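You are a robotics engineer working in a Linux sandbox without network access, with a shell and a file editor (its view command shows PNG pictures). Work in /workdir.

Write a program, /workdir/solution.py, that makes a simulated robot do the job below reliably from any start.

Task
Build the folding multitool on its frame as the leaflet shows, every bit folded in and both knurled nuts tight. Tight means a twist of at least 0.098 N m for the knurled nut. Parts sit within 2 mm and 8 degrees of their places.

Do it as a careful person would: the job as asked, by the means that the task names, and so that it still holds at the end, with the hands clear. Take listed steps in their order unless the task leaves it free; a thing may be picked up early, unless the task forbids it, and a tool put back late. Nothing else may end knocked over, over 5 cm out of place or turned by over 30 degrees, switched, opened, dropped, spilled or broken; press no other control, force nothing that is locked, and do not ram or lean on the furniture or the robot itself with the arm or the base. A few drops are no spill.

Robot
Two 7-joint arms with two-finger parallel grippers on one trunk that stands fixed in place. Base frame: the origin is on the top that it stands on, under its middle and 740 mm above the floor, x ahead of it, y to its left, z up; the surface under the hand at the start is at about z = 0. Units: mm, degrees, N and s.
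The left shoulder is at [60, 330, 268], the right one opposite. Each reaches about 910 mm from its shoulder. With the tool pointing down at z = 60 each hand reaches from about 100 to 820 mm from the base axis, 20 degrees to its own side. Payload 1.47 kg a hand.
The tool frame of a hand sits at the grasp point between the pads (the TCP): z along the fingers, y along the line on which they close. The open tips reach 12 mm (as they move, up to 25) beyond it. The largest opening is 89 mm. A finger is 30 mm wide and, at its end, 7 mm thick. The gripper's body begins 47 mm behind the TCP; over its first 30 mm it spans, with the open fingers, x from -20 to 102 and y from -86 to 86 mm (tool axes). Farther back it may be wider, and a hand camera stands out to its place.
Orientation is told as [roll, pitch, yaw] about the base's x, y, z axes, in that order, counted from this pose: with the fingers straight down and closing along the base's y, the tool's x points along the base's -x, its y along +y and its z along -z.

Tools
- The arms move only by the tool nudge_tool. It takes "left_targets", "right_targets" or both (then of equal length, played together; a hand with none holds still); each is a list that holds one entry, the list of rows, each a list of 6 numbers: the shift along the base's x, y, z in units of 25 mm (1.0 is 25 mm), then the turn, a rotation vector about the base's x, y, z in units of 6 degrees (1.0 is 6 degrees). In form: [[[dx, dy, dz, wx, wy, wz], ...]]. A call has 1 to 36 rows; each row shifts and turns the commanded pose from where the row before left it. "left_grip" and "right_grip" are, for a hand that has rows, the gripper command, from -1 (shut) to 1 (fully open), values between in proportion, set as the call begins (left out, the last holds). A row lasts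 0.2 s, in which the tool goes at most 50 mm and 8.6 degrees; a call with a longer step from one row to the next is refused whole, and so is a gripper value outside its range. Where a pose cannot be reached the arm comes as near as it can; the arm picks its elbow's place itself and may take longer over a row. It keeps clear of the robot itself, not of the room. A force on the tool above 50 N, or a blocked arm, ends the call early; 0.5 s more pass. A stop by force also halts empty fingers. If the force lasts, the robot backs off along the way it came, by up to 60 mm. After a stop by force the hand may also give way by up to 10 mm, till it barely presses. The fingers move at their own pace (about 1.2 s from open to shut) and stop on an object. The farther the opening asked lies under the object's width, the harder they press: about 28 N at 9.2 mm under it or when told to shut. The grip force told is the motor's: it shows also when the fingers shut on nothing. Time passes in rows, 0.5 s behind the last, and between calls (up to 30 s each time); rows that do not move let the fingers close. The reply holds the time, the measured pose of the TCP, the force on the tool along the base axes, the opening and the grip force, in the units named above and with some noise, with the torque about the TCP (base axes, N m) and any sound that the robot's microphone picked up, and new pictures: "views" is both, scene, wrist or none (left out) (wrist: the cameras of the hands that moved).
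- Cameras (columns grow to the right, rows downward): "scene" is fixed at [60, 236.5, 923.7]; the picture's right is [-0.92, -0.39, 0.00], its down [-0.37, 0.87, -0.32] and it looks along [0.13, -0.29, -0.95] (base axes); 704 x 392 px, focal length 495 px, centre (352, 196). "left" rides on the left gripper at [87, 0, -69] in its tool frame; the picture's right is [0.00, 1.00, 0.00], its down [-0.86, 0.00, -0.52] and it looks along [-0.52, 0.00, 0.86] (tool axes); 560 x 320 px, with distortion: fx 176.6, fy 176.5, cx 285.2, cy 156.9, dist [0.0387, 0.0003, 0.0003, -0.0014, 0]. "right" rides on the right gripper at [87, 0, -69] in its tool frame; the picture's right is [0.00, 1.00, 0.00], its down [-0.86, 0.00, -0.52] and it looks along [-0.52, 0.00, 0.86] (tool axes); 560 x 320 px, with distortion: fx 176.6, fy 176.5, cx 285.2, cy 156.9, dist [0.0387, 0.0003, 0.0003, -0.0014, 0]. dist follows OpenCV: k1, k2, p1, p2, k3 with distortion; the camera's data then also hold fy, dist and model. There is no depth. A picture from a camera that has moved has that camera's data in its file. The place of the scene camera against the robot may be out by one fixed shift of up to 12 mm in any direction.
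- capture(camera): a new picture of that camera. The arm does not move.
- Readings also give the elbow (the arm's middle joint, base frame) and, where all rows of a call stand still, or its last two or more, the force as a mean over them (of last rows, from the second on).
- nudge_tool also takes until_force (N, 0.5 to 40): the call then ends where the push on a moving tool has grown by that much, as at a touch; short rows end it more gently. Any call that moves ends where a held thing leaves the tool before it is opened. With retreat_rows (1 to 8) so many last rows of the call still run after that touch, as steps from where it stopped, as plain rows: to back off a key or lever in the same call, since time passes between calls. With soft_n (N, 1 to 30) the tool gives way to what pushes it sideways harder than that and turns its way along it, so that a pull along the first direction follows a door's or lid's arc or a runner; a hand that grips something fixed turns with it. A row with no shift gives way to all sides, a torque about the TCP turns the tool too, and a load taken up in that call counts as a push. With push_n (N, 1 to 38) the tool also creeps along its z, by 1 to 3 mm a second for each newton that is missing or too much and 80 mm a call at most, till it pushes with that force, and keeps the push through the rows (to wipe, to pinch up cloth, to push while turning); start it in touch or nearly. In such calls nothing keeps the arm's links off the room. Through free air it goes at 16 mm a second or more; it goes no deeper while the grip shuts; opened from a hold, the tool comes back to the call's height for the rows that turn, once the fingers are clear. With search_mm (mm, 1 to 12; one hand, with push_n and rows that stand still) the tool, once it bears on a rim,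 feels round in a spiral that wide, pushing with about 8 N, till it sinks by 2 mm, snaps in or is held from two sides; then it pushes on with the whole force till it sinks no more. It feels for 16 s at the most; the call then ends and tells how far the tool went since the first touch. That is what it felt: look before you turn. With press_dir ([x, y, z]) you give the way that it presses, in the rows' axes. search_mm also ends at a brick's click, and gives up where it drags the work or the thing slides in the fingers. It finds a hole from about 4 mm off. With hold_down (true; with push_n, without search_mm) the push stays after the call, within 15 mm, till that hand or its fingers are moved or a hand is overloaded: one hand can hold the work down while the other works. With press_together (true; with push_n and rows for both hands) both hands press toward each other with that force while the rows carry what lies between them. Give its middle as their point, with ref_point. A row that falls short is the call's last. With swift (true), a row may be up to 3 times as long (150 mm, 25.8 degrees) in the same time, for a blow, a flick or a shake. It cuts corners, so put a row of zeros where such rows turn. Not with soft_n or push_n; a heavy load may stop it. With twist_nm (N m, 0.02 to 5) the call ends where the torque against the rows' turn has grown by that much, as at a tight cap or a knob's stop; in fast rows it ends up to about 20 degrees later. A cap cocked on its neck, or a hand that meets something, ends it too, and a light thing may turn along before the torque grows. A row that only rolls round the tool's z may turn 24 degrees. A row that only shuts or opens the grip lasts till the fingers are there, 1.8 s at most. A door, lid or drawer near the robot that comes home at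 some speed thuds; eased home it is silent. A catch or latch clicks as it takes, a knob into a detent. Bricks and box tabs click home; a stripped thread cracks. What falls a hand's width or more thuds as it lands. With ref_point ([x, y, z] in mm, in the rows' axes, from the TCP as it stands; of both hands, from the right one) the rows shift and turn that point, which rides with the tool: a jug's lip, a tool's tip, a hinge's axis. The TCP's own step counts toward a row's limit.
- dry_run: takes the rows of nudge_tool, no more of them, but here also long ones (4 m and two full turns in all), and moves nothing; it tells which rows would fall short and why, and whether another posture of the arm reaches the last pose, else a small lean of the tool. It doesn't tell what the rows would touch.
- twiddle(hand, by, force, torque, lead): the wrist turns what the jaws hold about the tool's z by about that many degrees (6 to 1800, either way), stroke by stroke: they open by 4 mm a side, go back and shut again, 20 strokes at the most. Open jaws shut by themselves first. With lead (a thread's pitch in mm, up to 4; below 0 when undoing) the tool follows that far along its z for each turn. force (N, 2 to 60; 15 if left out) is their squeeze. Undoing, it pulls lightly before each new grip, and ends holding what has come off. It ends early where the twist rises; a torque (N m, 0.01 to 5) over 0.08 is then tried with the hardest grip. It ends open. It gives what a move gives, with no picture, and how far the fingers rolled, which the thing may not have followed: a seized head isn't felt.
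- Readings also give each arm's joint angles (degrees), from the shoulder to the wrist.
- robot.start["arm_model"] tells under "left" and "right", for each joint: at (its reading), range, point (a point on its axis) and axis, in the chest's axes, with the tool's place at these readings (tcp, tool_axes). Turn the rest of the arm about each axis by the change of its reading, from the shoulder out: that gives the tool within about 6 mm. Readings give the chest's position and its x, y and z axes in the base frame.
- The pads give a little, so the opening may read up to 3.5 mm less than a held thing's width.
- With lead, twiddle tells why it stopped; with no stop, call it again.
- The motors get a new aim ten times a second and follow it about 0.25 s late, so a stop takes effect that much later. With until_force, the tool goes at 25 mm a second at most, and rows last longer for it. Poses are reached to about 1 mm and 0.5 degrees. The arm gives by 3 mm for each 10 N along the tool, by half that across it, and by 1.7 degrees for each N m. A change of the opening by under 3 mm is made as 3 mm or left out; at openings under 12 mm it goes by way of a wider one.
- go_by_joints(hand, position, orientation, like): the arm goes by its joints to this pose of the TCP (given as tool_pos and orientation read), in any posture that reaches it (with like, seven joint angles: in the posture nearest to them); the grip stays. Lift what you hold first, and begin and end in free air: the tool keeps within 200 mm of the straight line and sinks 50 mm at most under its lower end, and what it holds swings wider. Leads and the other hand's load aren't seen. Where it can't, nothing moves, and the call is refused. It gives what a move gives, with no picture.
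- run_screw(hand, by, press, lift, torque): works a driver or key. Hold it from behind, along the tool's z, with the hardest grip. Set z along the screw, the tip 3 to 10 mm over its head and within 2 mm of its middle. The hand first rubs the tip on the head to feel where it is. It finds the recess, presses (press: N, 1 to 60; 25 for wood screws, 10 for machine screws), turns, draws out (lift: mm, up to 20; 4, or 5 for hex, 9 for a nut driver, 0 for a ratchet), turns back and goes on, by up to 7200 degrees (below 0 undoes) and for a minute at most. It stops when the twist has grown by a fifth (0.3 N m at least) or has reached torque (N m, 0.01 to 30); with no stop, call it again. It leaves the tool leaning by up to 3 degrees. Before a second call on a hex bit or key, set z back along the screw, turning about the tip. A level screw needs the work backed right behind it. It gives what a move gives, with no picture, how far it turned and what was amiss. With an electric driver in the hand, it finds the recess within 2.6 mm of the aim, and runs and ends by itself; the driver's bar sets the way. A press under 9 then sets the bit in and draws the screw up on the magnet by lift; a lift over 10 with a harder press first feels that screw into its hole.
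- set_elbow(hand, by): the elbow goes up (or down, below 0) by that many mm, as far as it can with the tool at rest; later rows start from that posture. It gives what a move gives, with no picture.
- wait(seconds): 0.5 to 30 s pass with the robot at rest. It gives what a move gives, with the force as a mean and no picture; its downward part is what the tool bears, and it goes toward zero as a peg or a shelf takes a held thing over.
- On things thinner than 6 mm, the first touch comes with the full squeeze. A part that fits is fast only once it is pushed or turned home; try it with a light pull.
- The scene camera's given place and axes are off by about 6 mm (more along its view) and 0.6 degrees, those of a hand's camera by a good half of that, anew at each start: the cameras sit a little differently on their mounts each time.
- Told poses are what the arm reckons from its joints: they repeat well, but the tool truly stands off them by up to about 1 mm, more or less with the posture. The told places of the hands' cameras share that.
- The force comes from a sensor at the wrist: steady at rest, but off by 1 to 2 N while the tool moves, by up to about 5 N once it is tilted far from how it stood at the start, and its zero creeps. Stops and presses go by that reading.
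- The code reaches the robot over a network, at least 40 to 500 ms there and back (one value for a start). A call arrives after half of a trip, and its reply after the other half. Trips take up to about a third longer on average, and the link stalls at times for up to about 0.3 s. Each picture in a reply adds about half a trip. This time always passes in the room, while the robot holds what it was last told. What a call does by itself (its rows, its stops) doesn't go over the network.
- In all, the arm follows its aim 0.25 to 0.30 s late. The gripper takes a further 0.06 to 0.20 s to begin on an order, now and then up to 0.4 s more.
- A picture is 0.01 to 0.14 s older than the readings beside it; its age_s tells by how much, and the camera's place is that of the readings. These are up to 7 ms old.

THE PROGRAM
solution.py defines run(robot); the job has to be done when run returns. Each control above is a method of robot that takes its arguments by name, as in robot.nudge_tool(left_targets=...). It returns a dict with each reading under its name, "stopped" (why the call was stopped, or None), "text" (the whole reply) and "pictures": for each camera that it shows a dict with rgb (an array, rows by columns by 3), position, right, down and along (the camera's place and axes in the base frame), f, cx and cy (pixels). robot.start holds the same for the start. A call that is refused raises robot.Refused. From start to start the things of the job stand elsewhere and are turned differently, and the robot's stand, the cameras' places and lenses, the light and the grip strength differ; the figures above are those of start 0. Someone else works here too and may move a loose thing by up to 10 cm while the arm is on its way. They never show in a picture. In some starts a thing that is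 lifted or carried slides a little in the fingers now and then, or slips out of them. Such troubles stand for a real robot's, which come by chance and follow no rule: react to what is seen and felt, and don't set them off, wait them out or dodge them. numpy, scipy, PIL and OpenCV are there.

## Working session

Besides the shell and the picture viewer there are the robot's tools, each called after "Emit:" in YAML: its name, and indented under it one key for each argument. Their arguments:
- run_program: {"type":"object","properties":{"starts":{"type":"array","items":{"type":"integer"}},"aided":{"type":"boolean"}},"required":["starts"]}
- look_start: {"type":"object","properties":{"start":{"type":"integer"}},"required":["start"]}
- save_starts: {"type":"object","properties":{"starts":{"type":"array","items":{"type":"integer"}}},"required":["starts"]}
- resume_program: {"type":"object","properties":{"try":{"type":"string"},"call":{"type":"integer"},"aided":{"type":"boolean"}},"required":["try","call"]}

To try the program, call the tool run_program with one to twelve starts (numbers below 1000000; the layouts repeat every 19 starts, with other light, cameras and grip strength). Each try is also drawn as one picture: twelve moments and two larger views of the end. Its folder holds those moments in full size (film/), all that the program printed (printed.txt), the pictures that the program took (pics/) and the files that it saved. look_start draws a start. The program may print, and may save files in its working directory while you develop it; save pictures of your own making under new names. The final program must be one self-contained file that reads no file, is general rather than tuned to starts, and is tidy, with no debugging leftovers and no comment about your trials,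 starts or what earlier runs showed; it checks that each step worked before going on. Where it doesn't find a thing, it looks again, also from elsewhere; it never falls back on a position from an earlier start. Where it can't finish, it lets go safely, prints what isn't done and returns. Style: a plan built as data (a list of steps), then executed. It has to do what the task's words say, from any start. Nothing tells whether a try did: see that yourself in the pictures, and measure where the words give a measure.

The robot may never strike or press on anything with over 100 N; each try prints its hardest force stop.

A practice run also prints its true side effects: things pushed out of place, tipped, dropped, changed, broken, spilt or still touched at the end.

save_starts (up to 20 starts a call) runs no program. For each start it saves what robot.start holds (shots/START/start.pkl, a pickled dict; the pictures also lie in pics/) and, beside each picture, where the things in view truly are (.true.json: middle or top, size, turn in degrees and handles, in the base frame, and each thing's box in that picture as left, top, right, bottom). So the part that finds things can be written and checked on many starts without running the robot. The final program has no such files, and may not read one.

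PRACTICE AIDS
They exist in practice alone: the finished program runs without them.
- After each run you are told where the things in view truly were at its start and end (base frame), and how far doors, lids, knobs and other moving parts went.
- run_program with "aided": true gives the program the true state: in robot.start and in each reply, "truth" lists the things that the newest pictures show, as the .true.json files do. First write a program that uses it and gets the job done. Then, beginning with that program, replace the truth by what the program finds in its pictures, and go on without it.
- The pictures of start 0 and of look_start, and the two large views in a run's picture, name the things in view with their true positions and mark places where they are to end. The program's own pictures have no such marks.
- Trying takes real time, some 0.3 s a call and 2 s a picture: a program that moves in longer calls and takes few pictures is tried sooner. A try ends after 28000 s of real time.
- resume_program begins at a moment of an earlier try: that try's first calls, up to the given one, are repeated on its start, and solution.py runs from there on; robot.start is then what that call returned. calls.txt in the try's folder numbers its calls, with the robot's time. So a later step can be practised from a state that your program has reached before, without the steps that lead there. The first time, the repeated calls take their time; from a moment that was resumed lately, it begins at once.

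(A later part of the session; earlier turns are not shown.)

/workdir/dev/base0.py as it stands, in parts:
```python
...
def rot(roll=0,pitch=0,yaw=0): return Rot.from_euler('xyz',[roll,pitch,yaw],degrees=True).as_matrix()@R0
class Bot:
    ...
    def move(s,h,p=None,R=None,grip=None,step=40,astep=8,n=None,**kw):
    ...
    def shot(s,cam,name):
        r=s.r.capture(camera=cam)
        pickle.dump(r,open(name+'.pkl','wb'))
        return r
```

View /workdir/v/a.png

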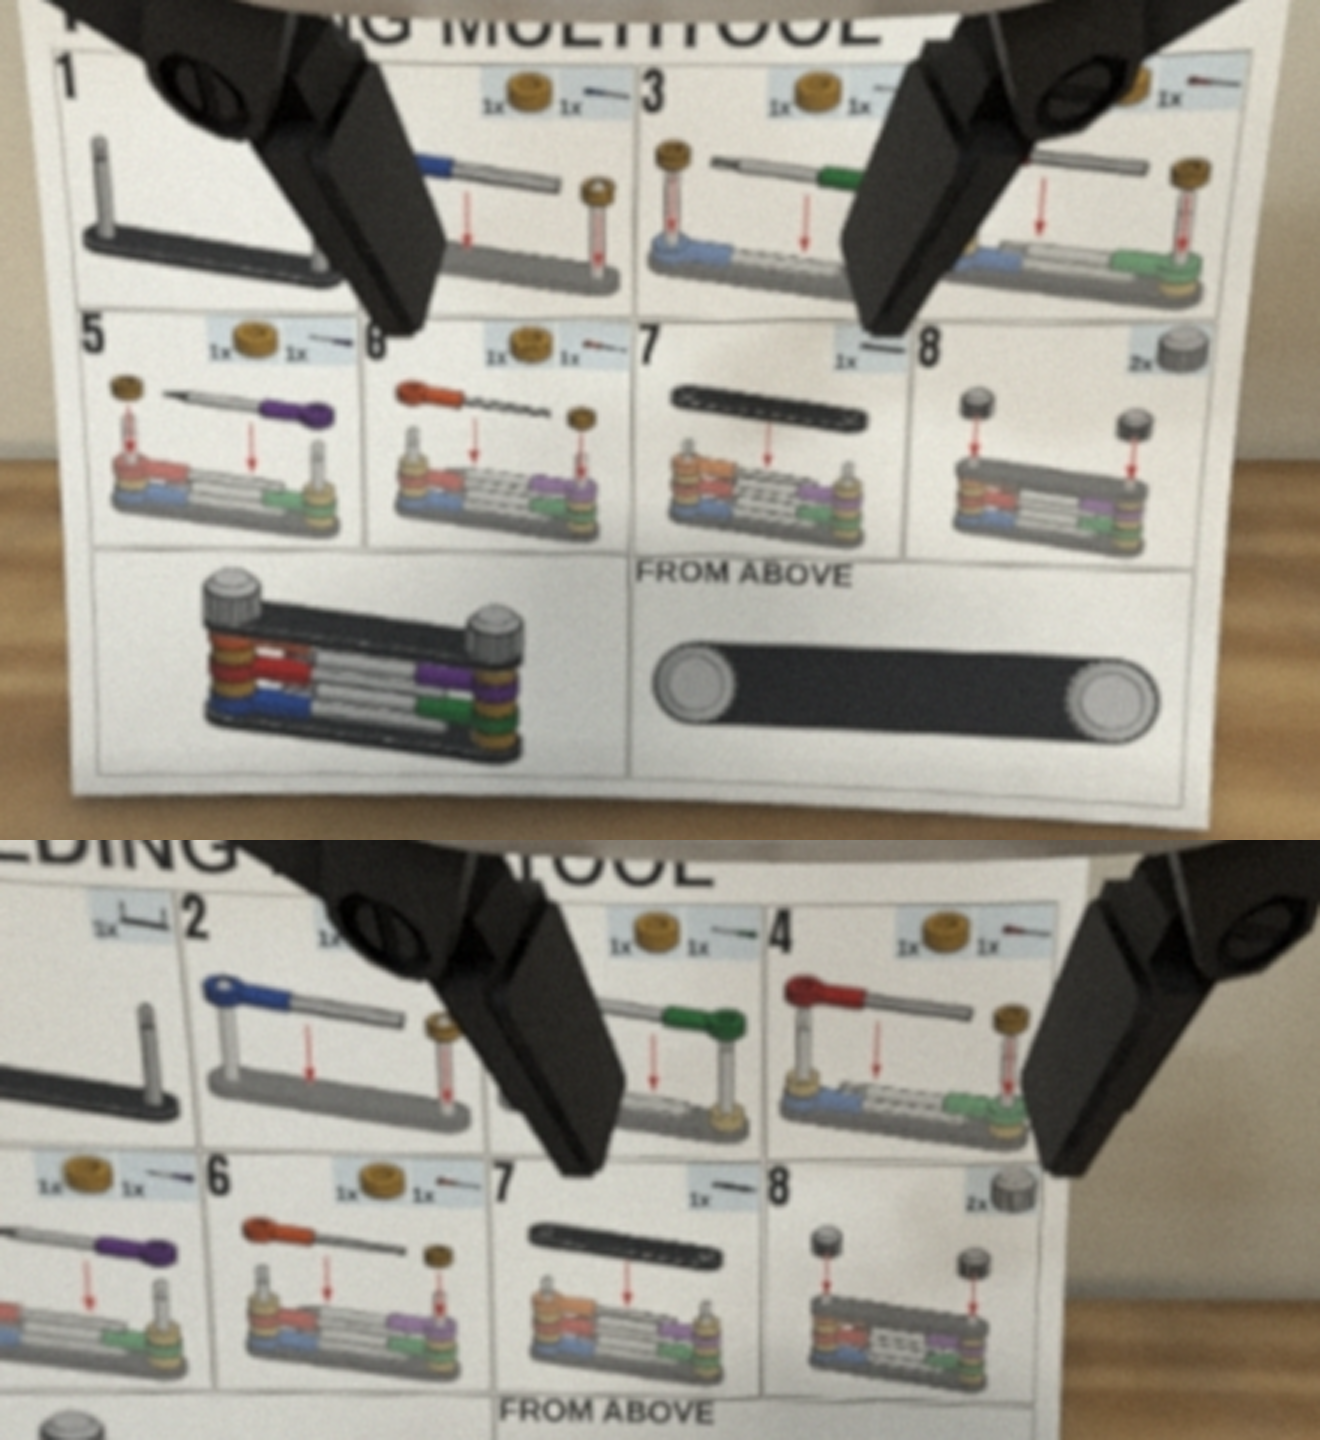

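View /workdir/v/b.png

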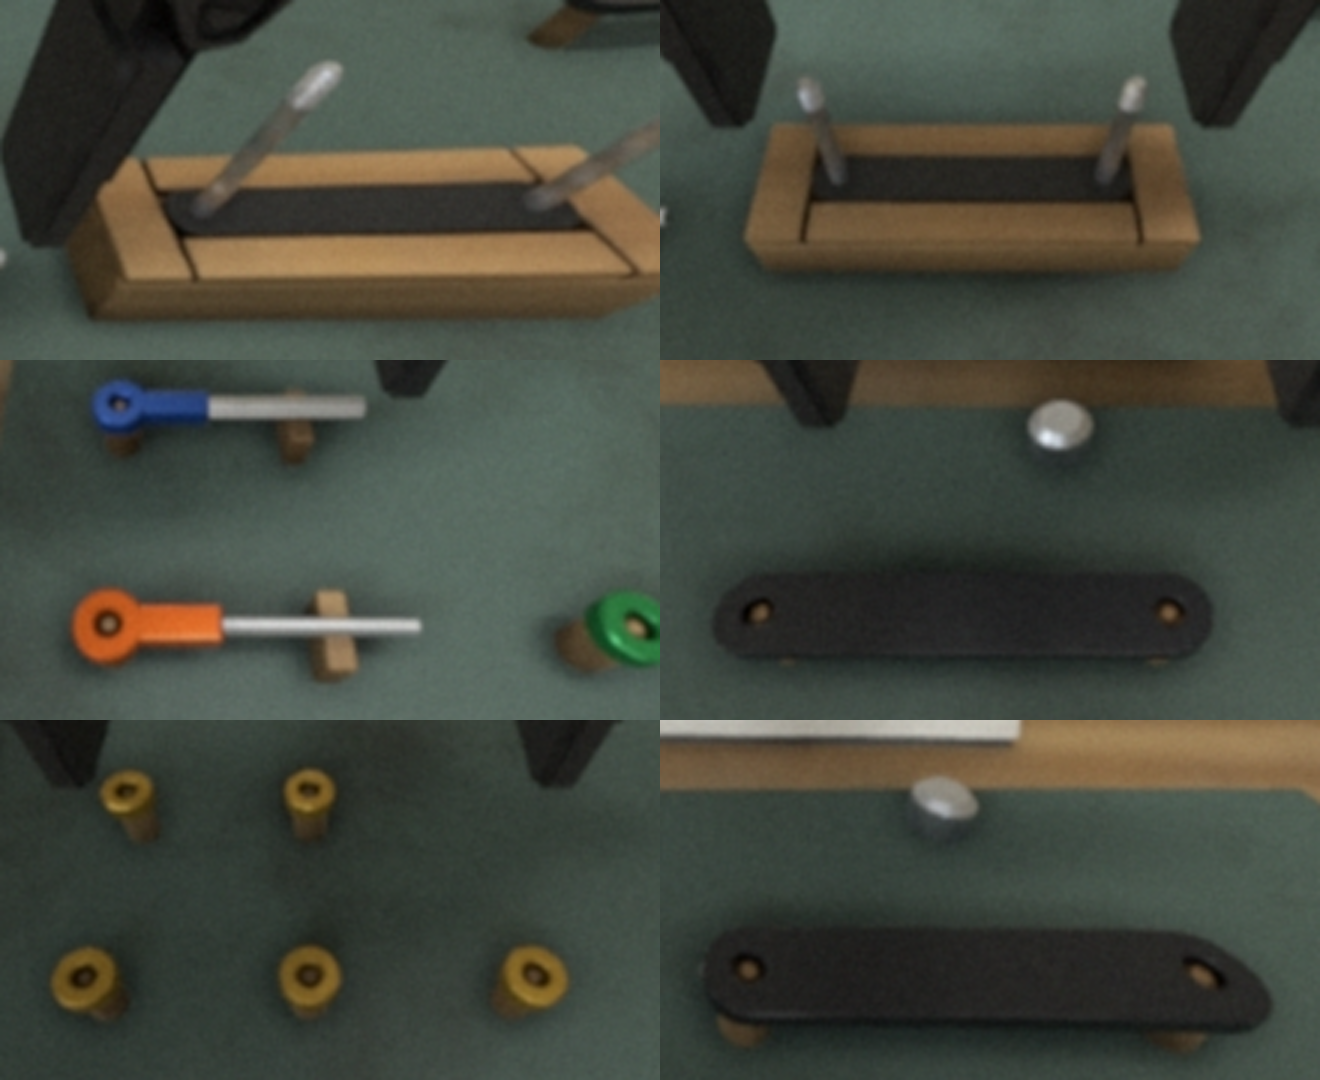

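```bash
cd /workdir; cat dev/base0.py > solution.py; cat >> solution.py <<'EOF'
def run(robot):
    b=Bot(robot)
    b.move('right',[330,-330,300])
    b.move('left',[340,20,100],rot(0,0,90))
    def raw(rows,**kw):
        b.last=robot.nudge_tool(left_targets=[rows],**kw)
        l=b.last
        print(rows[0],len(rows),kw,'->',l['left_tool_pos'],l['left_orientation'],l['left_wrist_force'],l['left_finger_gap'],l['t'],l['stopped'])
    print(b.last['text'])
    for i in range(4): raw([[0,0,0,0,0,0]])
    for i in range(2): raw([[0,0,0,0,0,0]]*5)
    for i in range(3):
        l=robot.wait(seconds=1); print('wait',l['left_tool_pos'],l['left_orientation'])
    for i in range(8): raw([[0.008,0,0,0,0,0]])
    for i in range(8): raw([[-0.008,0,0,0,0,0]])
    for i in range(6): raw([[0,0.04,0,0,0,0]])
    for i in range(6): raw([[0,-0.04,0,0,0,0]]+[[0]*6]*3)
    for i in range(4): raw([[0,0,-0.1,0,0,0]]*4); raw([[0,0,0.1,0,0,0]]*4)
    for g in [1,0.5,0,-0.3,-0.5,-0.65,-0.8,-1]:
        b.move('left',[340,20,45],rot(0,0,90),grip=g)
        raw([[0]*6]*3)
        raw([[0,0,-0.06,0,0,0]]*20,until_force=3)
        raw([[0]*6]*3)
        b.move('left',[340,20,45],rot(0,0,90))
        b.shot('left',f'grip{g}')
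    print(b.last['text'])
    b.move('left',[340,20,150],rot(0,0,90))
    print(robot.dry_run(left_targets=[[[0,0,0,0,0,40]]])['text'])
EOF
```

```text
(no output)
```

Emit:
run_program:
  starts: [0]

```text
start 0: the program ran to its end; ended at 118 s after 97 calls; force stops 0; side effects: none; picture: runs/003_start0/film.png
truly, at the start (base frame, mm): blue hex bit middle [305.0, 214.0, 24.0], turned -90.0 degrees; green star bit middle [250.0, 113.0, 24.0], turned -90.0 degrees; red hex bit middle [195.0, 213.0, 24.0], turned -90.0 degrees; brass spacer middle [195.0, -205.0, 24.0], turned -90.0 degrees; purple cross bit middle [360.0, 114.0, 24.0], turned -90.0 degrees; brass spacer middle [243.0, -115.0, 24.0], turned -90.0 degrees; orange hex bit middle [250.0, 213.0, 24.0], turned -90.0 degrees; brass spacer middle [243.0, -160.0, 24.0], turned -90.0 degrees; black side plate middle [355.0, -165.0, 23.0], turned -90.0 degrees; knurled nut middle [119.0, 100.0, 5.0], turned -78.0 degrees; knurled nut middle [406.0, -182.0, 14.0], turned -155.0 degrees; multitool leaflet middle [551.0, -18.0, 133.0], turned -92.0 degrees; multitool frame middle [260.0, -5.0, 45.0], turned -90.0 degrees; multitool job board middle [285.0, -5.0, 14.0], turned -90.0 degrees
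truly, at the end (base frame, mm): blue hex bit middle [305.0, 214.0, 24.0], turned -90.0 degrees; brass spacer middle [195.0, -115.0, 24.0], turned -90.0 degrees; green star bit middle [250.0, 113.0, 24.0], turned -90.0 degrees; brass spacer middle [195.0, -160.0, 24.0], turned -90.0 degrees; red hex bit middle [195.0, 213.0, 24.0], turned -90.0 degrees; brass spacer middle [195.0, -205.0, 24.0], turned -90.0 degrees; purple cross bit middle [360.0, 114.0, 24.0], turned -90.0 degrees; brass spacer middle [243.0, -115.0, 24.0], turned -90.0 degrees; brass spacer middle [243.0, -160.0, 24.0], turned -90.0 degrees; black side plate middle [355.0, -165.0, 23.0], turned -90.0 degrees; knurled nut middle [119.0, 100.0, 5.0], turned -78.0 degrees; knurled nut middle [406.0, -182.0, 14.0], turned -155.0 degrees; multitool frame middle [260.0, -5.0, 45.0], turned -90.0 degrees; multitool job board middle [285.0, -5.0, 14.0], turned -90.0 degrees; multitool leaflet middle [551.0, -18.0, 133.0], turned -92.0 degrees
 asked; the commanded pose now lies on the row's line, as far along as the tool got
[0, 0, 0, 0, 0, 0] 3 {} -> [340.1, 19.4, 34.8] [0.2, 0.3, 90.0] [-0.2, 0.1, -0.1] 15.8 100.3 None
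left to [340.  20.  45.] at [340.0, 20.6, 44.6] [-0.1, -0.3, 90.0] F [-0.6, 0.1, 0.7] gap 15.8 t 101.2
left to [340.  20.  45.] at [339.6, 19.5, 45.7] [-0.1, -0.3, 90.0] F [-0.3, 0.2, 0.3] gap 7.9 t 102.7
[0, 0, 0, 0, 0, 0] 3 {} -> [339.5, 19.5, 45.6] [-0.1, -0.3, 90.0] [0.0, -0.2, 0.2] 7.9 103.9 None
[0, 0, -0.06, 0, 0, 0] 20 {'until_force': 3} -> [339.9, 19.1, 34.5] [0.3, -0.1, 90.0] [-0.4, 0.1, 0.4] 7.9 106.6 stopped in row 10 (left hand): the force on the tool changed by as much as was asked; the commanded pose now lies on the row's line, as far along as the tool got
[0, 0, 0, 0, 0, 0] 3 {} -> [340.1, 19.0, 34.5] [0.3, -0.1, 90.0] [-0.5, -0.2, 0.7] 7.9 107.8 None
left to [340.  20.  45.] at [339.1, 21.0, 44.4] [-0.3, 0.2, 90.0] F [-0.2, 0.2, 1.0] gap 7.9 t 108.6
left to [340.  20.  45.] at [341.3, 19.5, 45.6] [0.4, -0.1, 90.0] F [-0.7, 0.2, 0.6] gap 0.0 t 110.2
[0, 0, 0, 0, 0, 0] 3 {} -> [341.3, 19.4, 45.7] [0.4, -0.1, 90.0] [-0.3, 0.1, 0.5] 0.0 111.5 None
[0, 0, -0.06, 0, 0, 0] 20 {'until_force': 3} -> [341.4, 19.3, 33.6] [0.4, -0.1, 90.0] [-0.8, -0.5, 1.1] 0.0 114.2 stopped in row 11 (left hand): the force on the tool changed by as much as was asked; the commanded pose now lies on the row's line, as far along as the tool got
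[0, 0, 0, 0, 0, 0] 3 {} -> [341.3, 19.5, 33.6] [0.4, -0.1, 90.0] [-0.5, -0.2, 0.9] 0.0 115.5 None
left to [340.  20.  45.] at [339.3, 20.1, 44.6] [-0.3, 0.1, 90.0] F [-0.6, -0.5, 0.0] gap 0.0 t 116.5
t: 116.5
left_tool_pos: [339.3, 20.1, 44.6]
left_orientation: [-0.3, 0.1, 90.0]
left_wrist_force: [-0.6, -0.5, 0.0]
left_moment: [0.07, -0.09, 0.0]
left_finger_gap: 0.0
left_grip_force: 22.8
left_joint angles: [53.8, 9.7, -5.6, 140.2, 1.6, 29.9, -43.1]
left_elbow: [124.1, 252.1, 548.1]
right_tool_pos: [330.2, -329.8, 299.5]
right_orientation: [-0.1, 0.0, 0.1]
right_wrist_force: [0.0, 0.2, 0.0]
right_moment: [-0.01, 0.01, 0.0]
right_finger_gap: 88.9
right_grip_force: 0.1
right_joint angles: [62.8, -60.0, -37.9, 137.8, -32.3, 95.2, -141.8]
right_elbow: [-18.0, -552.1, 450.0]
left joints allow a turn about the tool's z of: [140.0, -260.0]
chest position: [0.1, -0.0, 268.1]
chest axes: [[1.0, 0.0, 0.0], [0.0, 1.0, 0.0], [0.0, 0.0, 1.0]]
left to [340.  20. 150.] at [339.9, 20.3, 149.9] [0.1, 0.1, 90.0] F [-0.3, -0.2, 0.2] gap 0.0 t 117.9
every row is in reach
```

```bash
cd /workdir; cat runs/003_start0/printed.txt
```

```text
right to [ 330. -330.  300.] at [329.9, -330.0, 299.4] [0.0, -0.1, 0.1] F [-0.1, -0.2, -0.7] gap 88.9 t 1.3
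left to [340.  20. 100.] at [340.0, 20.2, 99.4] [-0.2, -0.1, 90.0] F [0.2, -0.5, 0.1] gap 88.9 t 4.5
t: 4.5
left_tool_pos: [340.0, 20.2, 99.4]
left_orientation: [-0.2, -0.1, 90.0]
left_wrist_force: [0.2, -0.5, 0.1]
left_moment: [0.07, 0.02, 0.0]
left_finger_gap: 88.9
left_grip_force: 0.1
left_joint angles: [54.5, 1.9, -6.5, 138.2, 0.0, 39.9, -42.0]
left_elbow: [101.1, 283.2, 559.1]
right_tool_pos: [330.2, -330.0, 299.5]
right_orientation: [-0.1, 0.0, 0.1]
right_wrist_force: [0.1, 0.1, -0.2]
right_moment: [0.0, 0.02, 0.0]
right_finger_gap: 88.9
right_grip_force: 0.0
right_joint angles: [62.8, -60.0, -37.9, 137.8, -32.3, 95.2, -141.8]
right_elbow: [-18.0, -552.1, 450.0]
left joints allow a turn about the tool's z of: [130.0, -210.0]
chest position: [0.1, -0.0, 268.1]
chest axes: [[1.0, 0.0, 0.0], [0.0, 1.0, 0.0], [0.0, 0.0, 1.0]]
[0, 0, 0, 0, 0, 0] 1 {} -> [340.1, 20.4, 99.7] [-0.2, -0.1, 90.0] [0.2, -0.5, 0.2] 88.9 5.4 None
[0, 0, 0, 0, 0, 0] 1 {} -> [340.1, 20.4, 99.6] [-0.2, -0.1, 90.0] [0.2, -0.6, 0.0] 88.9 6.2 None
[0, 0, 0, 0, 0, 0] 1 {} -> [340.1, 20.4, 99.6] [-0.2, -0.1, 90.0] [0.3, -0.5, 0.1] 88.9 7.1 None
[0, 0, 0, 0, 0, 0] 1 {} -> [340.1, 20.4, 99.6] [-0.2, -0.1, 90.0] [0.1, -0.4, 0.0] 88.9 7.9 None
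[0, 0, 0, 0, 0, 0] 5 {} -> [340.1, 20.4, 99.6] [-0.2, -0.1, 90.0] [0.2, -0.3, 0.2] 88.9 9.6 None
[0, 0, 0, 0, 0, 0] 5 {} -> [340.1, 20.4, 99.6] [-0.2, -0.1, 90.0] [0.2, -0.4, 0.1] 88.9 11.2 None
wait [340.1, 20.4, 99.6] [-0.2, -0.1, 90.0]
wait [340.1, 20.4, 99.6] [-0.2, -0.1, 90.0]
wait [340.1, 20.4, 99.6] [-0.2, -0.1, 90.0]
[0.008, 0, 0, 0, 0, 0] 1 {} -> [340.1, 20.4, 99.6] [-0.2, -0.1, 90.0] [0.1, -0.5, -0.3] 88.9 16.9 None
[0.008, 0, 0, 0, 0, 0] 1 {} -> [340.1, 20.4, 99.6] [-0.2, -0.1, 90.0] [0.0, -0.3, 0.1] 88.9 17.8 None
[0.008, 0, 0, 0, 0, 0] 1 {} -> [340.1, 20.4, 99.6] [-0.2, -0.1, 90.0] [0.0, -0.3, -0.2] 88.9 18.6 None
[0.008, 0, 0, 0, 0, 0] 1 {} -> [341.6, 19.9, 99.6] [-0.2, -0.1, 90.0] [0.0, -0.2, 0.0] 88.9 19.4 None
[0.008, 0, 0, 0, 0, 0] 1 {} -> [341.5, 19.9, 99.6] [-0.2, -0.1, 90.0] [0.0, -0.2, 0.0] 88.9 20.3 None
[0.008, 0, 0, 0, 0, 0] 1 {} -> [341.5, 19.9, 99.6] [-0.2, -0.1, 90.0] [0.1, -0.2, -0.2] 88.9 21.1 None
[0.008, 0, 0, 0, 0, 0] 1 {} -> [341.5, 19.9, 99.6] [-0.2, -0.1, 90.0] [0.0, -0.2, -0.1] 88.9 22.0 None
[0.008, 0, 0, 0, 0, 0] 1 {} -> [341.5, 19.9, 99.6] [-0.2, -0.1, 90.0] [0.1, -0.3, 0.2] 88.9 22.8 None
[-0.008, 0, 0, 0, 0, 0] 1 {} -> [341.5, 19.9, 99.6] [-0.2, -0.1, 90.0] [-0.1, -0.5, 0.0] 88.9 23.6 None
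[-0.008, 0, 0, 0, 0, 0] 1 {} -> [341.5, 19.9, 99.6] [-0.2, -0.1, 90.0] [0.3, -0.2, -0.1] 88.9 24.5 None
[-0.008, 0, 0, 0, 0, 0] 1 {} -> [341.5, 19.9, 99.6] [-0.2, -0.1, 90.0] [0.1, -0.3, -0.2] 88.9 25.3 None
[-0.008, 0, 0, 0, 0, 0] 1 {} -> [341.5, 19.9, 99.6] [-0.2, -0.1, 90.0] [0.0, -0.1, -0.1] 88.9 26.2 None
[-0.008, 0, 0, 0, 0, 0] 1 {} -> [341.5, 19.9, 99.6] [-0.2, -0.1, 90.0] [0.2, -0.2, -0.2] 88.9 27.0 None
[-0.008, 0, 0, 0, 0, 0] 1 {} -> [340.6, 19.5, 99.6] [-0.2, -0.1, 90.0] [-0.1, -0.4, 0.4] 88.9 27.9 None
[-0.008, 0, 0, 0, 0, 0] 1 {} -> [340.7, 19.6, 99.7] [-0.2, -0.1, 90.0] [0.2, -0.3, 0.2] 88.9 28.7 None
[-0.008, 0, 0, 0, 0, 0] 1 {} -> [340.7, 19.6, 99.6] [-0.2, -0.1, 90.0] [0.3, -0.1, 0.3] 88.9 29.5 None
[0, 0.04, 0, 0, 0, 0] 1 {} -> [340.4, 20.4, 99.5] [-0.2, -0.1, 90.0] [0.0, 0.1, 0.2] 88.9 30.4 None
[0, 0.04, 0, 0, 0, 0] 1 {} -> [340.7, 22.2, 100.6] [-0.2, -0.1, 90.0] [0.0, 0.2, 0.4] 88.9 31.2 None
[0, 0.04, 0, 0, 0, 0] 1 {} -> [340.3, 23.2, 100.2] [-0.2, -0.1, 90.0] [-0.1, -0.3, 0.6] 88.9 32.1 None
[0, 0.04, 0, 0, 0, 0] 1 {} -> [339.9, 24.0, 100.3] [-0.2, -0.1, 90.0] [0.1, 0.1, 0.2] 88.9 32.9 None
[0, 0.04, 0, 0, 0, 0] 1 {} -> [340.4, 25.3, 100.4] [-0.2, -0.1, 90.0] [0.5, 0.0, 0.3] 88.9 33.8 None
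[0, 0.04, 0, 0, 0, 0] 1 {} -> [340.0, 26.1, 100.4] [-0.2, -0.1, 90.0] [0.3, 0.2, 0.3] 88.9 34.6 None
[0, -0.04, 0, 0, 0, 0] 4 {} -> [340.2, 25.4, 100.2] [-0.2, -0.1, 90.0] [0.1, -0.1, 0.4] 88.9 36.0 None
[0, -0.04, 0, 0, 0, 0] 4 {} -> [340.0, 24.0, 100.2] [-0.2, -0.1, 90.0] [-0.2, 0.0, 0.4] 88.9 37.5 None
[0, -0.04, 0, 0, 0, 0] 4 {} -> [340.4, 23.2, 100.3] [-0.2, -0.1, 90.0] [-0.2, -0.1, 0.4] 88.9 38.9 None
[0, -0.04, 0, 0, 0, 0] 4 {} -> [340.6, 22.2, 99.9] [-0.2, -0.1, 90.0] [-0.8, 0.1, 0.3] 88.9 40.4 None
[0, -0.04, 0, 0, 0, 0] 4 {} -> [340.3, 20.6, 100.2] [-0.2, -0.1, 90.0] [-0.1, 0.3, 0.3] 88.9 41.8 None
[0, -0.04, 0, 0, 0, 0] 4 {} -> [340.4, 19.9, 100.1] [-0.2, -0.1, 90.0] [-0.2, 0.2, 0.1] 88.9 43.2 None
[0, 0, -0.1, 0, 0, 0] 4 {} -> [340.7, 20.3, 90.2] [-0.2, -0.1, 90.0] [0.3, 0.0, 0.4] 88.9 44.7 None
[0, 0, 0.1, 0, 0, 0] 4 {} -> [340.4, 20.5, 99.9] [-0.2, -0.1, 90.0] [-0.5, -0.1, 0.3] 88.9 46.1 None
[0, 0, -0.1, 0, 0, 0] 4 {} -> [340.4, 20.0, 89.9] [-0.2, -0.1, 90.0] [-0.1, -0.2, 0.1] 88.9 47.6 None
[0, 0, 0.1, 0, 0, 0] 4 {} -> [340.3, 20.2, 100.6] [-0.2, -0.1, 90.0] [0.1, 0.5, -0.2] 88.9 49.2 None
[0, 0, -0.1, 0, 0, 0] 4 {} -> [340.5, 20.1, 90.2] [-0.2, -0.1, 90.0] [-0.2, 0.3, 0.7] 88.9 50.6 None
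[0, 0, 0.1, 0, 0, 0] 4 {} -> [340.6, 20.1, 99.8] [-0.2, -0.1, 90.0] [-0.2, 0.2, 0.2] 88.9 52.0 None
[0, 0, -0.1, 0, 0, 0] 4 {} -> [340.2, 19.6, 89.7] [-0.2, -0.1, 90.0] [0.1, -0.1, 0.3] 88.9 53.5 None
[0, 0, 0.1, 0, 0, 0] 4 {} -> [340.1, 20.1, 100.4] [-0.2, -0.1, 90.0] [0.1, -0.2, 0.2] 88.9 54.9 None
left to [340.  20.  45.] at [339.6, 19.9, 44.5] [0.2, 0.1, 90.0] F [-0.6, 0.3, -0.1] gap 88.9 t 56.1
[0, 0, 0, 0, 0, 0] 3 {} -> [339.9, 20.2, 44.7] [0.2, 0.2, 90.0] [-0.5, 0.1, 0.1] 88.9 57.4 None
[0, 0, -0.06, 0, 0, 0] 20 {'until_force': 3} -> [340.5, 19.6, 21.8] [0.2, 0.1, 90.0] [-0.7, 0.2, 0.9] 88.9 61.6 stopped in row 18 (left hand): the force on the tool changed by as much as was asked; the commanded pose now lies on the row's line, as far along as the tool got
[0, 0, 0, 0, 0, 0] 3 {} -> [340.5, 19.6, 21.8] [0.2, 0.1, 90.0] [-0.7, 0.3, 0.9] 88.9 62.8 None
left to [340.  20.  45.] at [339.5, 20.6, 44.8] [0.2, 0.2, 90.0] F [-0.5, 0.4, 0.4] gap 88.9 t 63.7
left to [340.  20.  45.] at [339.8, 19.2, 45.6] [-0.3, 0.0, 90.0] F [-0.1, -0.1, 0.1] gap 67.0 t 65.2
[0, 0, 0, 0, 0, 0] 3 {} -> [339.8, 19.2, 45.6] [-0.3, 0.0, 90.0] [-0.3, -0.2, 0.0] 67.0 66.5 None
[0, 0, -0.06, 0, 0, 0] 20 {'until_force': 3} -> [340.0, 19.5, 28.7] [-0.2, 0.0, 90.0] [-0.1, 0.2, 1.3] 67.0 69.7 stopped in row 13 (left hand): the force on the tool changed by as much as was asked; the commanded pose now lies on the row's line, as far along as the tool got
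[0, 0, 0, 0, 0, 0] 3 {} -> [340.0, 19.5, 28.7] [-0.2, 0.0, 90.0] [-0.1, 0.3, 0.8] 67.0 70.9 None
left to [340.  20.  45.] at [340.3, 20.4, 45.5] [-0.3, 0.0, 90.0] F [-0.3, 0.1, 0.2] gap 67.0 t 71.8
left to [340.  20.  45.] at [340.1, 19.6, 44.7] [0.3, -0.1, 90.0] F [-0.7, 0.5, -0.3] gap 44.6 t 72.8
[0, 0, 0, 0, 0, 0] 3 {} -> [340.1, 19.7, 44.8] [0.3, -0.1, 90.0] [-0.7, 0.4, -0.3] 44.6 74.1 None
[0, 0, -0.06, 0, 0, 0] 20 {'until_force': 3} -> [340.1, 19.5, 32.9] [0.3, -0.1, 90.0] [-0.6, 0.0, 1.3] 44.6 76.7 stopped in row 10 (left hand): the force on the tool changed by as much as was asked; the commanded pose now lies on the row's line, as far along as the tool got
[0, 0, 0, 0, 0, 0] 3 {} -> [340.2, 19.4, 32.9] [0.3, -0.1, 90.0] [-0.2, -0.1, 0.5] 44.6 77.9 None
left to [340.  20.  45.] at [339.7, 20.5, 44.9] [0.3, -0.1, 90.0] F [-0.1, -0.2, 0.6] gap 44.6 t 78.9
left to [340.  20.  45.] at [339.8, 19.6, 45.2] [-0.4, 0.2, 90.0] F [-0.4, -0.2, 0.3] gap 31.0 t 80.5
[0, 0, 0, 0, 0, 0] 3 {} -> [339.8, 19.5, 45.1] [-0.4, 0.2, 90.0] [-0.5, 0.0, 0.5] 31.0 81.7 None
[0, 0, -0.06, 0, 0, 0] 20 {'until_force': 3} -> [339.9, 19.8, 34.2] [-0.3, 0.2, 90.0] [0.1, 0.2, 1.0] 31.0 84.3 stopped in row 10 (left hand): the force on the tool changed by as much as was asked; the commanded pose now lies on the row's line, as far along as the tool got
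[0, 0, 0, 0, 0, 0] 3 {} -> [340.0, 19.8, 34.2] [-0.3, 0.2, 90.0] [0.4, 0.1, 0.8] 31.0 85.5 None
left to [340.  20.  45.] at [339.9, 20.0, 44.9] [-0.2, -0.2, 90.0] F [-0.2, -0.1, 0.2] gap 31.0 t 86.4
left to [340.  20.  45.] at [340.0, 20.0, 44.7] [0.3, -0.1, 90.0] F [0.0, 0.1, 0.6] gap 22.0 t 87.9
[0, 0, 0, 0, 0, 0] 3 {} -> [340.0, 20.0, 44.7] [0.3, -0.1, 90.0] [-0.1, 0.2, 0.6] 22.0 89.2 None
[0, 0, -0.06, 0, 0, 0] 20 {'until_force': 3} -> [340.7, 19.9, 34.6] [0.3, -0.1, 90.0] [-0.1, -0.2, 0.2] 22.0 91.7 stopped in row 10 (left hand): the force on the tool changed by as much as was asked; the commanded pose now lies on the row's line, as far along as the tool got
[0, 0, 0, 0, 0, 0] 3 {} -> [340.5, 20.0, 34.6] [0.3, -0.1, 90.0] [-0.1, -0.5, 0.2] 22.0 93.0 None
left to [340.  20.  45.] at [339.4, 20.4, 45.0] [-0.3, 0.1, 90.0] F [-0.2, -0.2, 0.4] gap 22.0 t 93.8
left to [340.  20.  45.] at [340.2, 19.3, 44.9] [0.2, 0.3, 90.0] F [-0.5, -0.1, 0.3] gap 15.8 t 95.3
[0, 0, 0, 0, 0, 0] 3 {} -> [340.2, 19.3, 44.9] [0.2, 0.3, 90.0] [-0.3, -0.2, 0.1] 15.8 96.6 None
[0, 0, -0.06, 0, 0, 0] 20 {'until_force': 3} -> [340.1, 19.4, 34.8] [0.2, 0.3, 90.0] [0.0, 0.1, 0.2] 15.8 99.1 stopped in row 9 (left hand): the force on the tool changed by as much as was asked; the commanded pose now lies on the row's line, as far along as the tool got
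[0, 0, 0, 0, 0, 0] 3 {} -> [340.1, 19.4, 34.8] [0.2, 0.3, 90.0] [-0.2, 0.1, -0.1] 15.8 100.3 None
left to [340.  20.  45.] at [340.0, 20.6, 44.6] [-0.1, -0.3, 90.0] F [-0.6, 0.1, 0.7] gap 15.8 t 101.2
left to [340.  20.  45.] at [339.6, 19.5, 45.7] [-0.1, -0.3, 90.0] F [-0.3, 0.2, 0.3] gap 7.9 t 102.7
[0, 0, 0, 0, 0, 0] 3 {} -> [339.5, 19.5, 45.6] [-0.1, -0.3, 90.0] [0.0, -0.2, 0.2] 7.9 103.9 None
[0, 0, -0.06, 0, 0, 0] 20 {'until_force': 3} -> [339.9, 19.1, 34.5] [0.3, -0.1, 90.0] [-0.4, 0.1, 0.4] 7.9 106.6 stopped in row 10 (left hand): the force on the tool changed by as much as was asked; the commanded pose now lies on the row's line, as far along as the tool got
[0, 0, 0, 0, 0, 0] 3 {} -> [340.1, 19.0, 34.5] [0.3, -0.1, 90.0] [-0.5, -0.2, 0.7] 7.9 107.8 None
left to [340.  20.  45.] at [339.1, 21.0, 44.4] [-0.3, 0.2, 90.0] F [-0.2, 0.2, 1.0] gap 7.9 t 108.6
left to [340.  20.  45.] at [341.3, 19.5, 45.6] [0.4, -0.1, 90.0] F [-0.7, 0.2, 0.6] gap 0.0 t 110.2
[0, 0, 0, 0, 0, 0] 3 {} -> [341.3, 19.4, 45.7] [0.4, -0.1, 90.0] [-0.3, 0.1, 0.5] 0.0 111.5 None
[0, 0, -0.06, 0, 0, 0] 20 {'until_force': 3} -> [341.4, 19.3, 33.6] [0.4, -0.1, 90.0] [-0.8, -0.5, 1.1] 0.0 114.2 stopped in row 11 (left hand): the force on the tool changed by as much as was asked; the commanded pose now lies on the row's line, as far along as the tool got
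[0, 0, 0, 0, 0, 0] 3 {} -> [341.3, 19.5, 33.6] [0.4, -0.1, 90.0] [-0.5, -0.2, 0.9] 0.0 115.5 None
left to [340.  20.  45.] at [339.3, 20.1, 44.6] [-0.3, 0.1, 90.0] F [-0.6, -0.5, 0.0] gap 0.0 t 116.5
t: 116.5
left_tool_pos: [339.3, 20.1, 44.6]
left_orientation: [-0.3, 0.1, 90.0]
left_wrist_force: [-0.6, -0.5, 0.0]
left_moment: [0.07, -0.09, 0.0]
left_finger_gap: 0.0
left_grip_force: 22.8
left_joint angles: [53.8, 9.7, -5.6, 140.2, 1.6, 29.9, -43.1]
left_elbow: [124.1, 252.1, 548.1]
right_tool_pos: [330.2, -329.8, 299.5]
right_orientation: [-0.1, 0.0, 0.1]
right_wrist_force: [0.0, 0.2, 0.0]
right_moment: [-0.01, 0.01, 0.0]
right_finger_gap: 88.9
right_grip_force: 0.1
right_joint angles: [62.8, -60.0, -37.9, 137.8, -32.3, 95.2, -141.8]
right_elbow: [-18.0, -552.1, 450.0]
left joints allow a turn about the tool's z of: [140.0, -260.0]
chest position: [0.1, -0.0, 268.1]
chest axes: [[1.0, 0.0, 0.0], [0.0, 1.0, 0.0], [0.0, 0.0, 1.0]]
left to [340.  20. 150.] at [339.9, 20.3, 149.9] [0.1, 0.1, 90.0] F [-0.3, -0.2, 0.2] gap 0.0 t 117.9
every row is in reach
```

```bash
cd /workdir; cat > dev/base1.py <<'EOF'
import numpy as np, cv2, pickle, json
from scipy.spatial.transform import Rotation as Rot
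R0=np.diag([-1.,1,-1])
def rot(roll=0,pitch=0,yaw=0): return Rot.from_euler('xyz',[roll,pitch,yaw],degrees=True).as_matrix()@R0
def G(gap): return float(np.clip((gap+0.6)/89.9*2-1,-1,1))
class Bot:
    def __init__(s,robot):
        s.r=robot; s.last=robot.start; s.n=0
        s.cmd={h:s.pose(h) for h in('left','right')}
        s.yaw={h:s.last[h+'_orientation'][2] for h in('left','right')}
    def pose(s,h):
        return np.array(s.last[h+'_tool_pos'],float), rot(*s.last[h+'_orientation'])
    def rep(s,h,m=''):
        l=s.last
        print(h,m,'at',l[h+'_tool_pos'],l[h+'_orientation'],'F',l[h+'_wrist_force'],'M',l[h+'_moment'],'gap',l[h+'_finger_gap'],l[h+'_grip_force'],'t',l['t'],(l['stopped'] or '')[:90],[x for x in l['text'].split('\n') if 'sound' in x or 'hear' in x])
    def move(s,h,p=None,yaw=None,R=None,grip=None,step=40,astep=8,n=None,still=0,quiet=False,**kw):
        p0,Ra=s.cmd[h]
        p=p0 if p is None else np.array(p,float)
        if yaw is not None:
            w=np.array([0,0,yaw-s.yaw[h]]); s.yaw[h]=yaw; R=Rot.from_rotvec(w,degrees=True).as_matrix()@Ra
            if np.linalg.norm(p-p0)<0.01: astep=20
        elif R is not None: w=Rot.from_matrix(R@Ra.T).as_rotvec(degrees=True)
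        else: w=np.zeros(3); R=Ra
        d=p-p0
        if n is None: n=max(1,int(np.ceil(np.linalg.norm(d)/step)),int(np.ceil(np.linalg.norm(w)/astep)))
        rows=[list(d/n/25)+list(w/n/6)]*n+[[0]*6]*still
        s.cmd[h]=(p,R)
        while rows:
            a={h+'_targets':[rows[:36]]}; rows=rows[36:]
            if grip is not None:a[h+'_grip']=grip
            s.last=s.r.nudge_tool(**a,**kw)
            if s.last['stopped']:
                q=s.pose(h)[0]; u=d/max(np.linalg.norm(d),1e-9); s.cmd[h]=(p0+u*((q-p0)@u),R); break
        if not quiet or s.last['stopped']: s.rep(h,'to %s'%np.round(p,1))
        return s.last
    def sync(s,h): s.cmd[h]=(s.pose(h)[0],s.cmd[h][1])
    def grip(s,h,gap):
        s.last=s.r.nudge_tool(**{h+'_targets':[[[0]*6]],h+'_grip':G(gap)}); s.rep(h,'grip %s'%gap)
    def shot(s,cam,name):
        r=s.r.capture(camera=cam)
        r['state']=s.last
        pickle.dump(r,open(name+'.pkl','wb'))
        return r
    def truth(s,r,name):
        for t in r.get('truth',[]):
            if name in t['name']: print('   truth',{k:v for k,v in t.items() if k!='box'})
EOF
cat dev/base1.py > solution.py; cat >> solution.py <<'EOF'
TIP=25.5
def run(robot):
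    b=Bot(robot)
    print(robot.start['truth'][:2])
    b.move('left',[300,400,280],grip=G(24))
    h='right'
    b.move(h,[243,-115,120],yaw=-90,grip=G(24))
    b.move(h,[243,-115,22+TIP],step=15,until_force=5)
    b.shot(h,'s0')
    b.grip(h,0)
    b.shot(h,'s1')
    b.move(h,[243,-115,60],step=4)
    b.move(h,[243,-115,105])
    b.move(h,[260,-42,105])
    r=b.shot(h,'s2'); b.truth(r,'spacer')
    b.move(h,[260,-42,92])
    b.shot(h,'s3')
    b.move(h,[260,-42,30+TIP],step=1.5,until_force=3,still=0)
    r=b.shot(h,'s4'); b.truth(r,'spacer'); b.truth(r,'frame')
    b.move(h,None,still=3)
    b.grip(h,22)
    print(b.last['text'])
    b.move(h,[260,-42,110])
    r=b.shot(h,'s5'); b.truth(r,'spacer'); b.truth(r,'frame')
    b.move(h,[300,-400,280])
    h='left'
    b.move(h,[305,217,150],yaw=270)
    b.move(h,[305,217,22+TIP],step=15,until_force=5)
    b.shot(h,'b0')
    b.grip(h,0)
    b.shot(h,'b1')
    b.move(h,[305,217,60],step=4)
    b.move(h,[305,217,105])
    b.move(h,[260,9,105])
    r=b.shot(h,'b2'); b.truth(r,'blue')
    b.move(h,[260,9,92])
    b.shot(h,'b3')
    b.move(h,[260,9,30+TIP],step=1.5,until_force=3,still=0)
    r=b.shot(h,'b4'); b.truth(r,'blue'); b.truth(r,'frame')
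    b.move(h,None,still=3)
    b.grip(h,18)
    print(b.last['text'])
    b.move(h,[260,9,110])
    r=b.shot(h,'b5'); b.truth(r,'blue'); b.truth(r,'frame')
EOF
cat > dev/sheet.py <<'EOF'
import sys,pickle,cv2,numpy as np
# usage: sheet.py rundir cols zoom x0 y0 x1 y1 names...
d=sys.argv[1]; cols=int(sys.argv[2]); k=float(sys.argv[3]); x0,y0,x1,y1=map(int,sys.argv[4:8])
ims=[]
for n in sys.argv[8:]:
    r=pickle.load(open(f'{d}/{n}.pkl','rb')); p=list(r['pictures'].values())[0]
    im=cv2.resize(np.ascontiguousarray(p['rgb'][y0:y1,x0:x1,::-1]),None,fx=k,fy=k,interpolation=cv2.INTER_CUBIC)
    cv2.putText(im,n,(5,20),0,0.6,(0,255,255),1); ims.append(im)
while len(ims)%cols: ims.append(ims[0]*0)
cv2.imwrite('/workdir/v/a.png',np.vstack([np.hstack(ims[i:i+cols]) for i in range(0,len(ims),cols)]))
EOF
```

```text
(no output)
```

Emit:
run_program:
  starts: [0]
  aided: true

```text
start 0: the program ran to its end; ended at 57 s after 36 calls; force stops 0; side effects: none; picture: runs/004_start0/film.png
truly, at the start (base frame, mm): blue hex bit middle [305.0, 214.0, 24.0], turned -90.0 degrees; green star bit middle [250.0, 113.0, 24.0], turned -90.0 degrees; red hex bit middle [195.0, 213.0, 24.0], turned -90.0 degrees; brass spacer middle [195.0, -205.0, 24.0], turned -90.0 degrees; purple cross bit middle [360.0, 114.0, 24.0], turned -90.0 degrees; brass spacer middle [243.0, -115.0, 24.0], turned -90.0 degrees; orange hex bit middle [250.0, 213.0, 24.0], turned -90.0 degrees; brass spacer middle [243.0, -160.0, 24.0], turned -90.0 degrees; black side plate middle [355.0, -165.0, 23.0], turned -90.0 degrees; knurled nut middle [119.0, 100.0, 5.0], turned -78.0 degrees; knurled nut middle [406.0, -182.0, 14.0], turned -155.0 degrees; multitool leaflet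 middle [551.0, -18.0, 133.0], turned -92.0 degrees; multitool frame middle [260.0, -5.0, 45.0], turned -90.0 degrees; multitool job board middle [285.0, -5.0, 14.0], turned -90.0 degrees
truly, at the end (base frame, mm): blue hex bit middle [259.0, 6.0, 32.0], turned -91.0 degrees; green star bit middle [250.0, 114.0, 24.0], turned -90.0 degrees; red hex bit middle [195.0, 213.0, 24.0], turned -90.0 degrees; brass spacer middle [195.0, -205.0, 24.0], turned -90.0 degrees; purple cross bit middle [360.0, 114.0, 24.0], turned -90.0 degrees; brass spacer middle [260.0, -42.0, 32.0], turned -81.0 degrees; orange hex bit middle [250.0, 213.0, 24.0], turned -90.0 degrees; brass spacer middle [243.0, -160.0, 24.0], turned -90.0 degrees; black side plate middle [355.0, -165.0, 23.0], turned -90.0 degrees; knurled nut middle [119.0, 100.0, 5.0], turned -78.0 degrees; knurled nut middle [406.0, -182.0, 14.0], turned -155.0 degrees; multitool frame middle [260.0, -5.0, 45.0], turned -89.0 degrees; multitool job board middle [285.0, -5.0, 14.0], turned -90.0 degrees; multitool leaflet middle [551.0, -18.0, 133.0], turned -92.0 degrees
 0.0, -90.2] F [-0.5, 0.3, -0.1] M [-0.04, -0.07, 0.01] gap 6.8 28.0 t 42.4  []
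left to [260.   9. 105.] at [259.8, 8.4, 105.9] [0.1, 0.1, -90.2] F [-0.1, 0.1, 0.5] M [-0.02, -0.01, 0.01] gap 6.8 28.1 t 45.0  []
   truth {'name': 'blue hex bit', 'centre': [260.0, 6.0, 81.0], 'size': [67.0, 14.0, 5.0], 'yaw': -90.0, 'tilt': 2, 'foot_top_z': [78.0, 84.0]}
left to [260.   9.  92.] at [259.5, 8.5, 93.1] [0.1, 0.1, -90.2] F [-0.2, -0.2, 0.6] M [0.03, -0.02, 0.01] gap 6.8 28.3 t 46.1  []
left to [260.    9.   55.5] at [259.7, 8.7, 56.7] [0.1, 0.1, -90.2] F [0.0, 0.4, 1.2] M [-0.04, -0.03, 0.01] gap 6.8 27.8 t 52.2 stopped in row 25 (left hand): the force on the tool changed by as much as was asked; the  []
   truth {'name': 'blue hex bit', 'centre': [259.0, 6.0, 32.0], 'size': [67.0, 14.0, 5.0], 'yaw': -90.0, 'tilt': 1, 'foot_top_z': [29.0, 34.0]}
   truth {'name': 'multitool frame', 'centre': [260.0, -5.0, 45.0], 'size': [90.0, 16.0, 40.0], 'yaw': -89.0, 'tilt': 0, 'foot_top_z': [25.0, 65.0]}
left to [260.    9.   56.7] at [259.2, 8.4, 56.8] [0.2, 0.1, -90.2] F [1.3, 1.0, 0.3] M [-0.04, -0.14, -0.04] gap 6.8 27.8 t 54.6  []
left grip 18 at [259.2, 8.4, 56.7] [0.2, 0.1, -90.2] F [-0.7, 0.3, 0.2] M [-0.05, -0.1, 0.01] gap 18.0 0.1 t 55.9  []
t: 55.9
left_tool_pos: [259.2, 8.4, 56.7]
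left_orientation: [0.2, 0.1, -90.2]
left_wrist_force: [-0.7, 0.3, 0.2]
left_mean force: [-0.1, 0.5, 0.33]
left_moment: [-0.05, -0.1, 0.01]
left_finger_gap: 18.0
left_grip_force: 0.1
left_joint angles: [-35.9, -22.1, 97.5, 145.6, 37.3, 37.5, 120.8]
left_elbow: [-4.1, 220.1, 536.9]
right_tool_pos: [300.0, -400.2, 279.7]
right_orientation: [0.0, 0.1, -90.2]
right_wrist_force: [-0.1, -0.2, -0.1]
right_mean force: [-0.01, -0.15, 0.04]
right_moment: [0.03, -0.01, 0.0]
right_finger_gap: 22.3
right_grip_force: 0.1
right_joint angles: [35.5, -59.4, -33.1, 144.2, -28.0, 90.5, -73.0]
right_elbow: [-110.0, -486.9, 455.0]
left joints allow a turn about the tool's z of: [320.0, -70.0]
chest position: [0.1, -0.0, 268.1]
chest axes: [[1.0, 0.0, 0.0], [0.0, 1.0, 0.0], [0.0, 0.0, 1.0]]
left to [260.   9. 110.] at [259.7, 8.0, 110.1] [0.3, 0.0, -90.2] F [0.1, 0.7, -0.1] M [-0.1, -0.01, 0.01] gap 18.0 0.1 t 56.9  []
   truth {'name': 'blue hex bit', 'centre': [259.0, 6.0, 32.0], 'size': [67.0, 14.0, 5.0], 'yaw': -91.0, 'tilt': 0, 'foot_top_z': [29.0, 34.0]}
   truth {'name': 'multitool frame', 'centre': [260.0, -5.0, 45.0], 'size': [90.0, 16.0, 40.0], 'yaw': -89.0, 'tilt': 0, 'foot_top_z': [25.0, 65.0]}
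```

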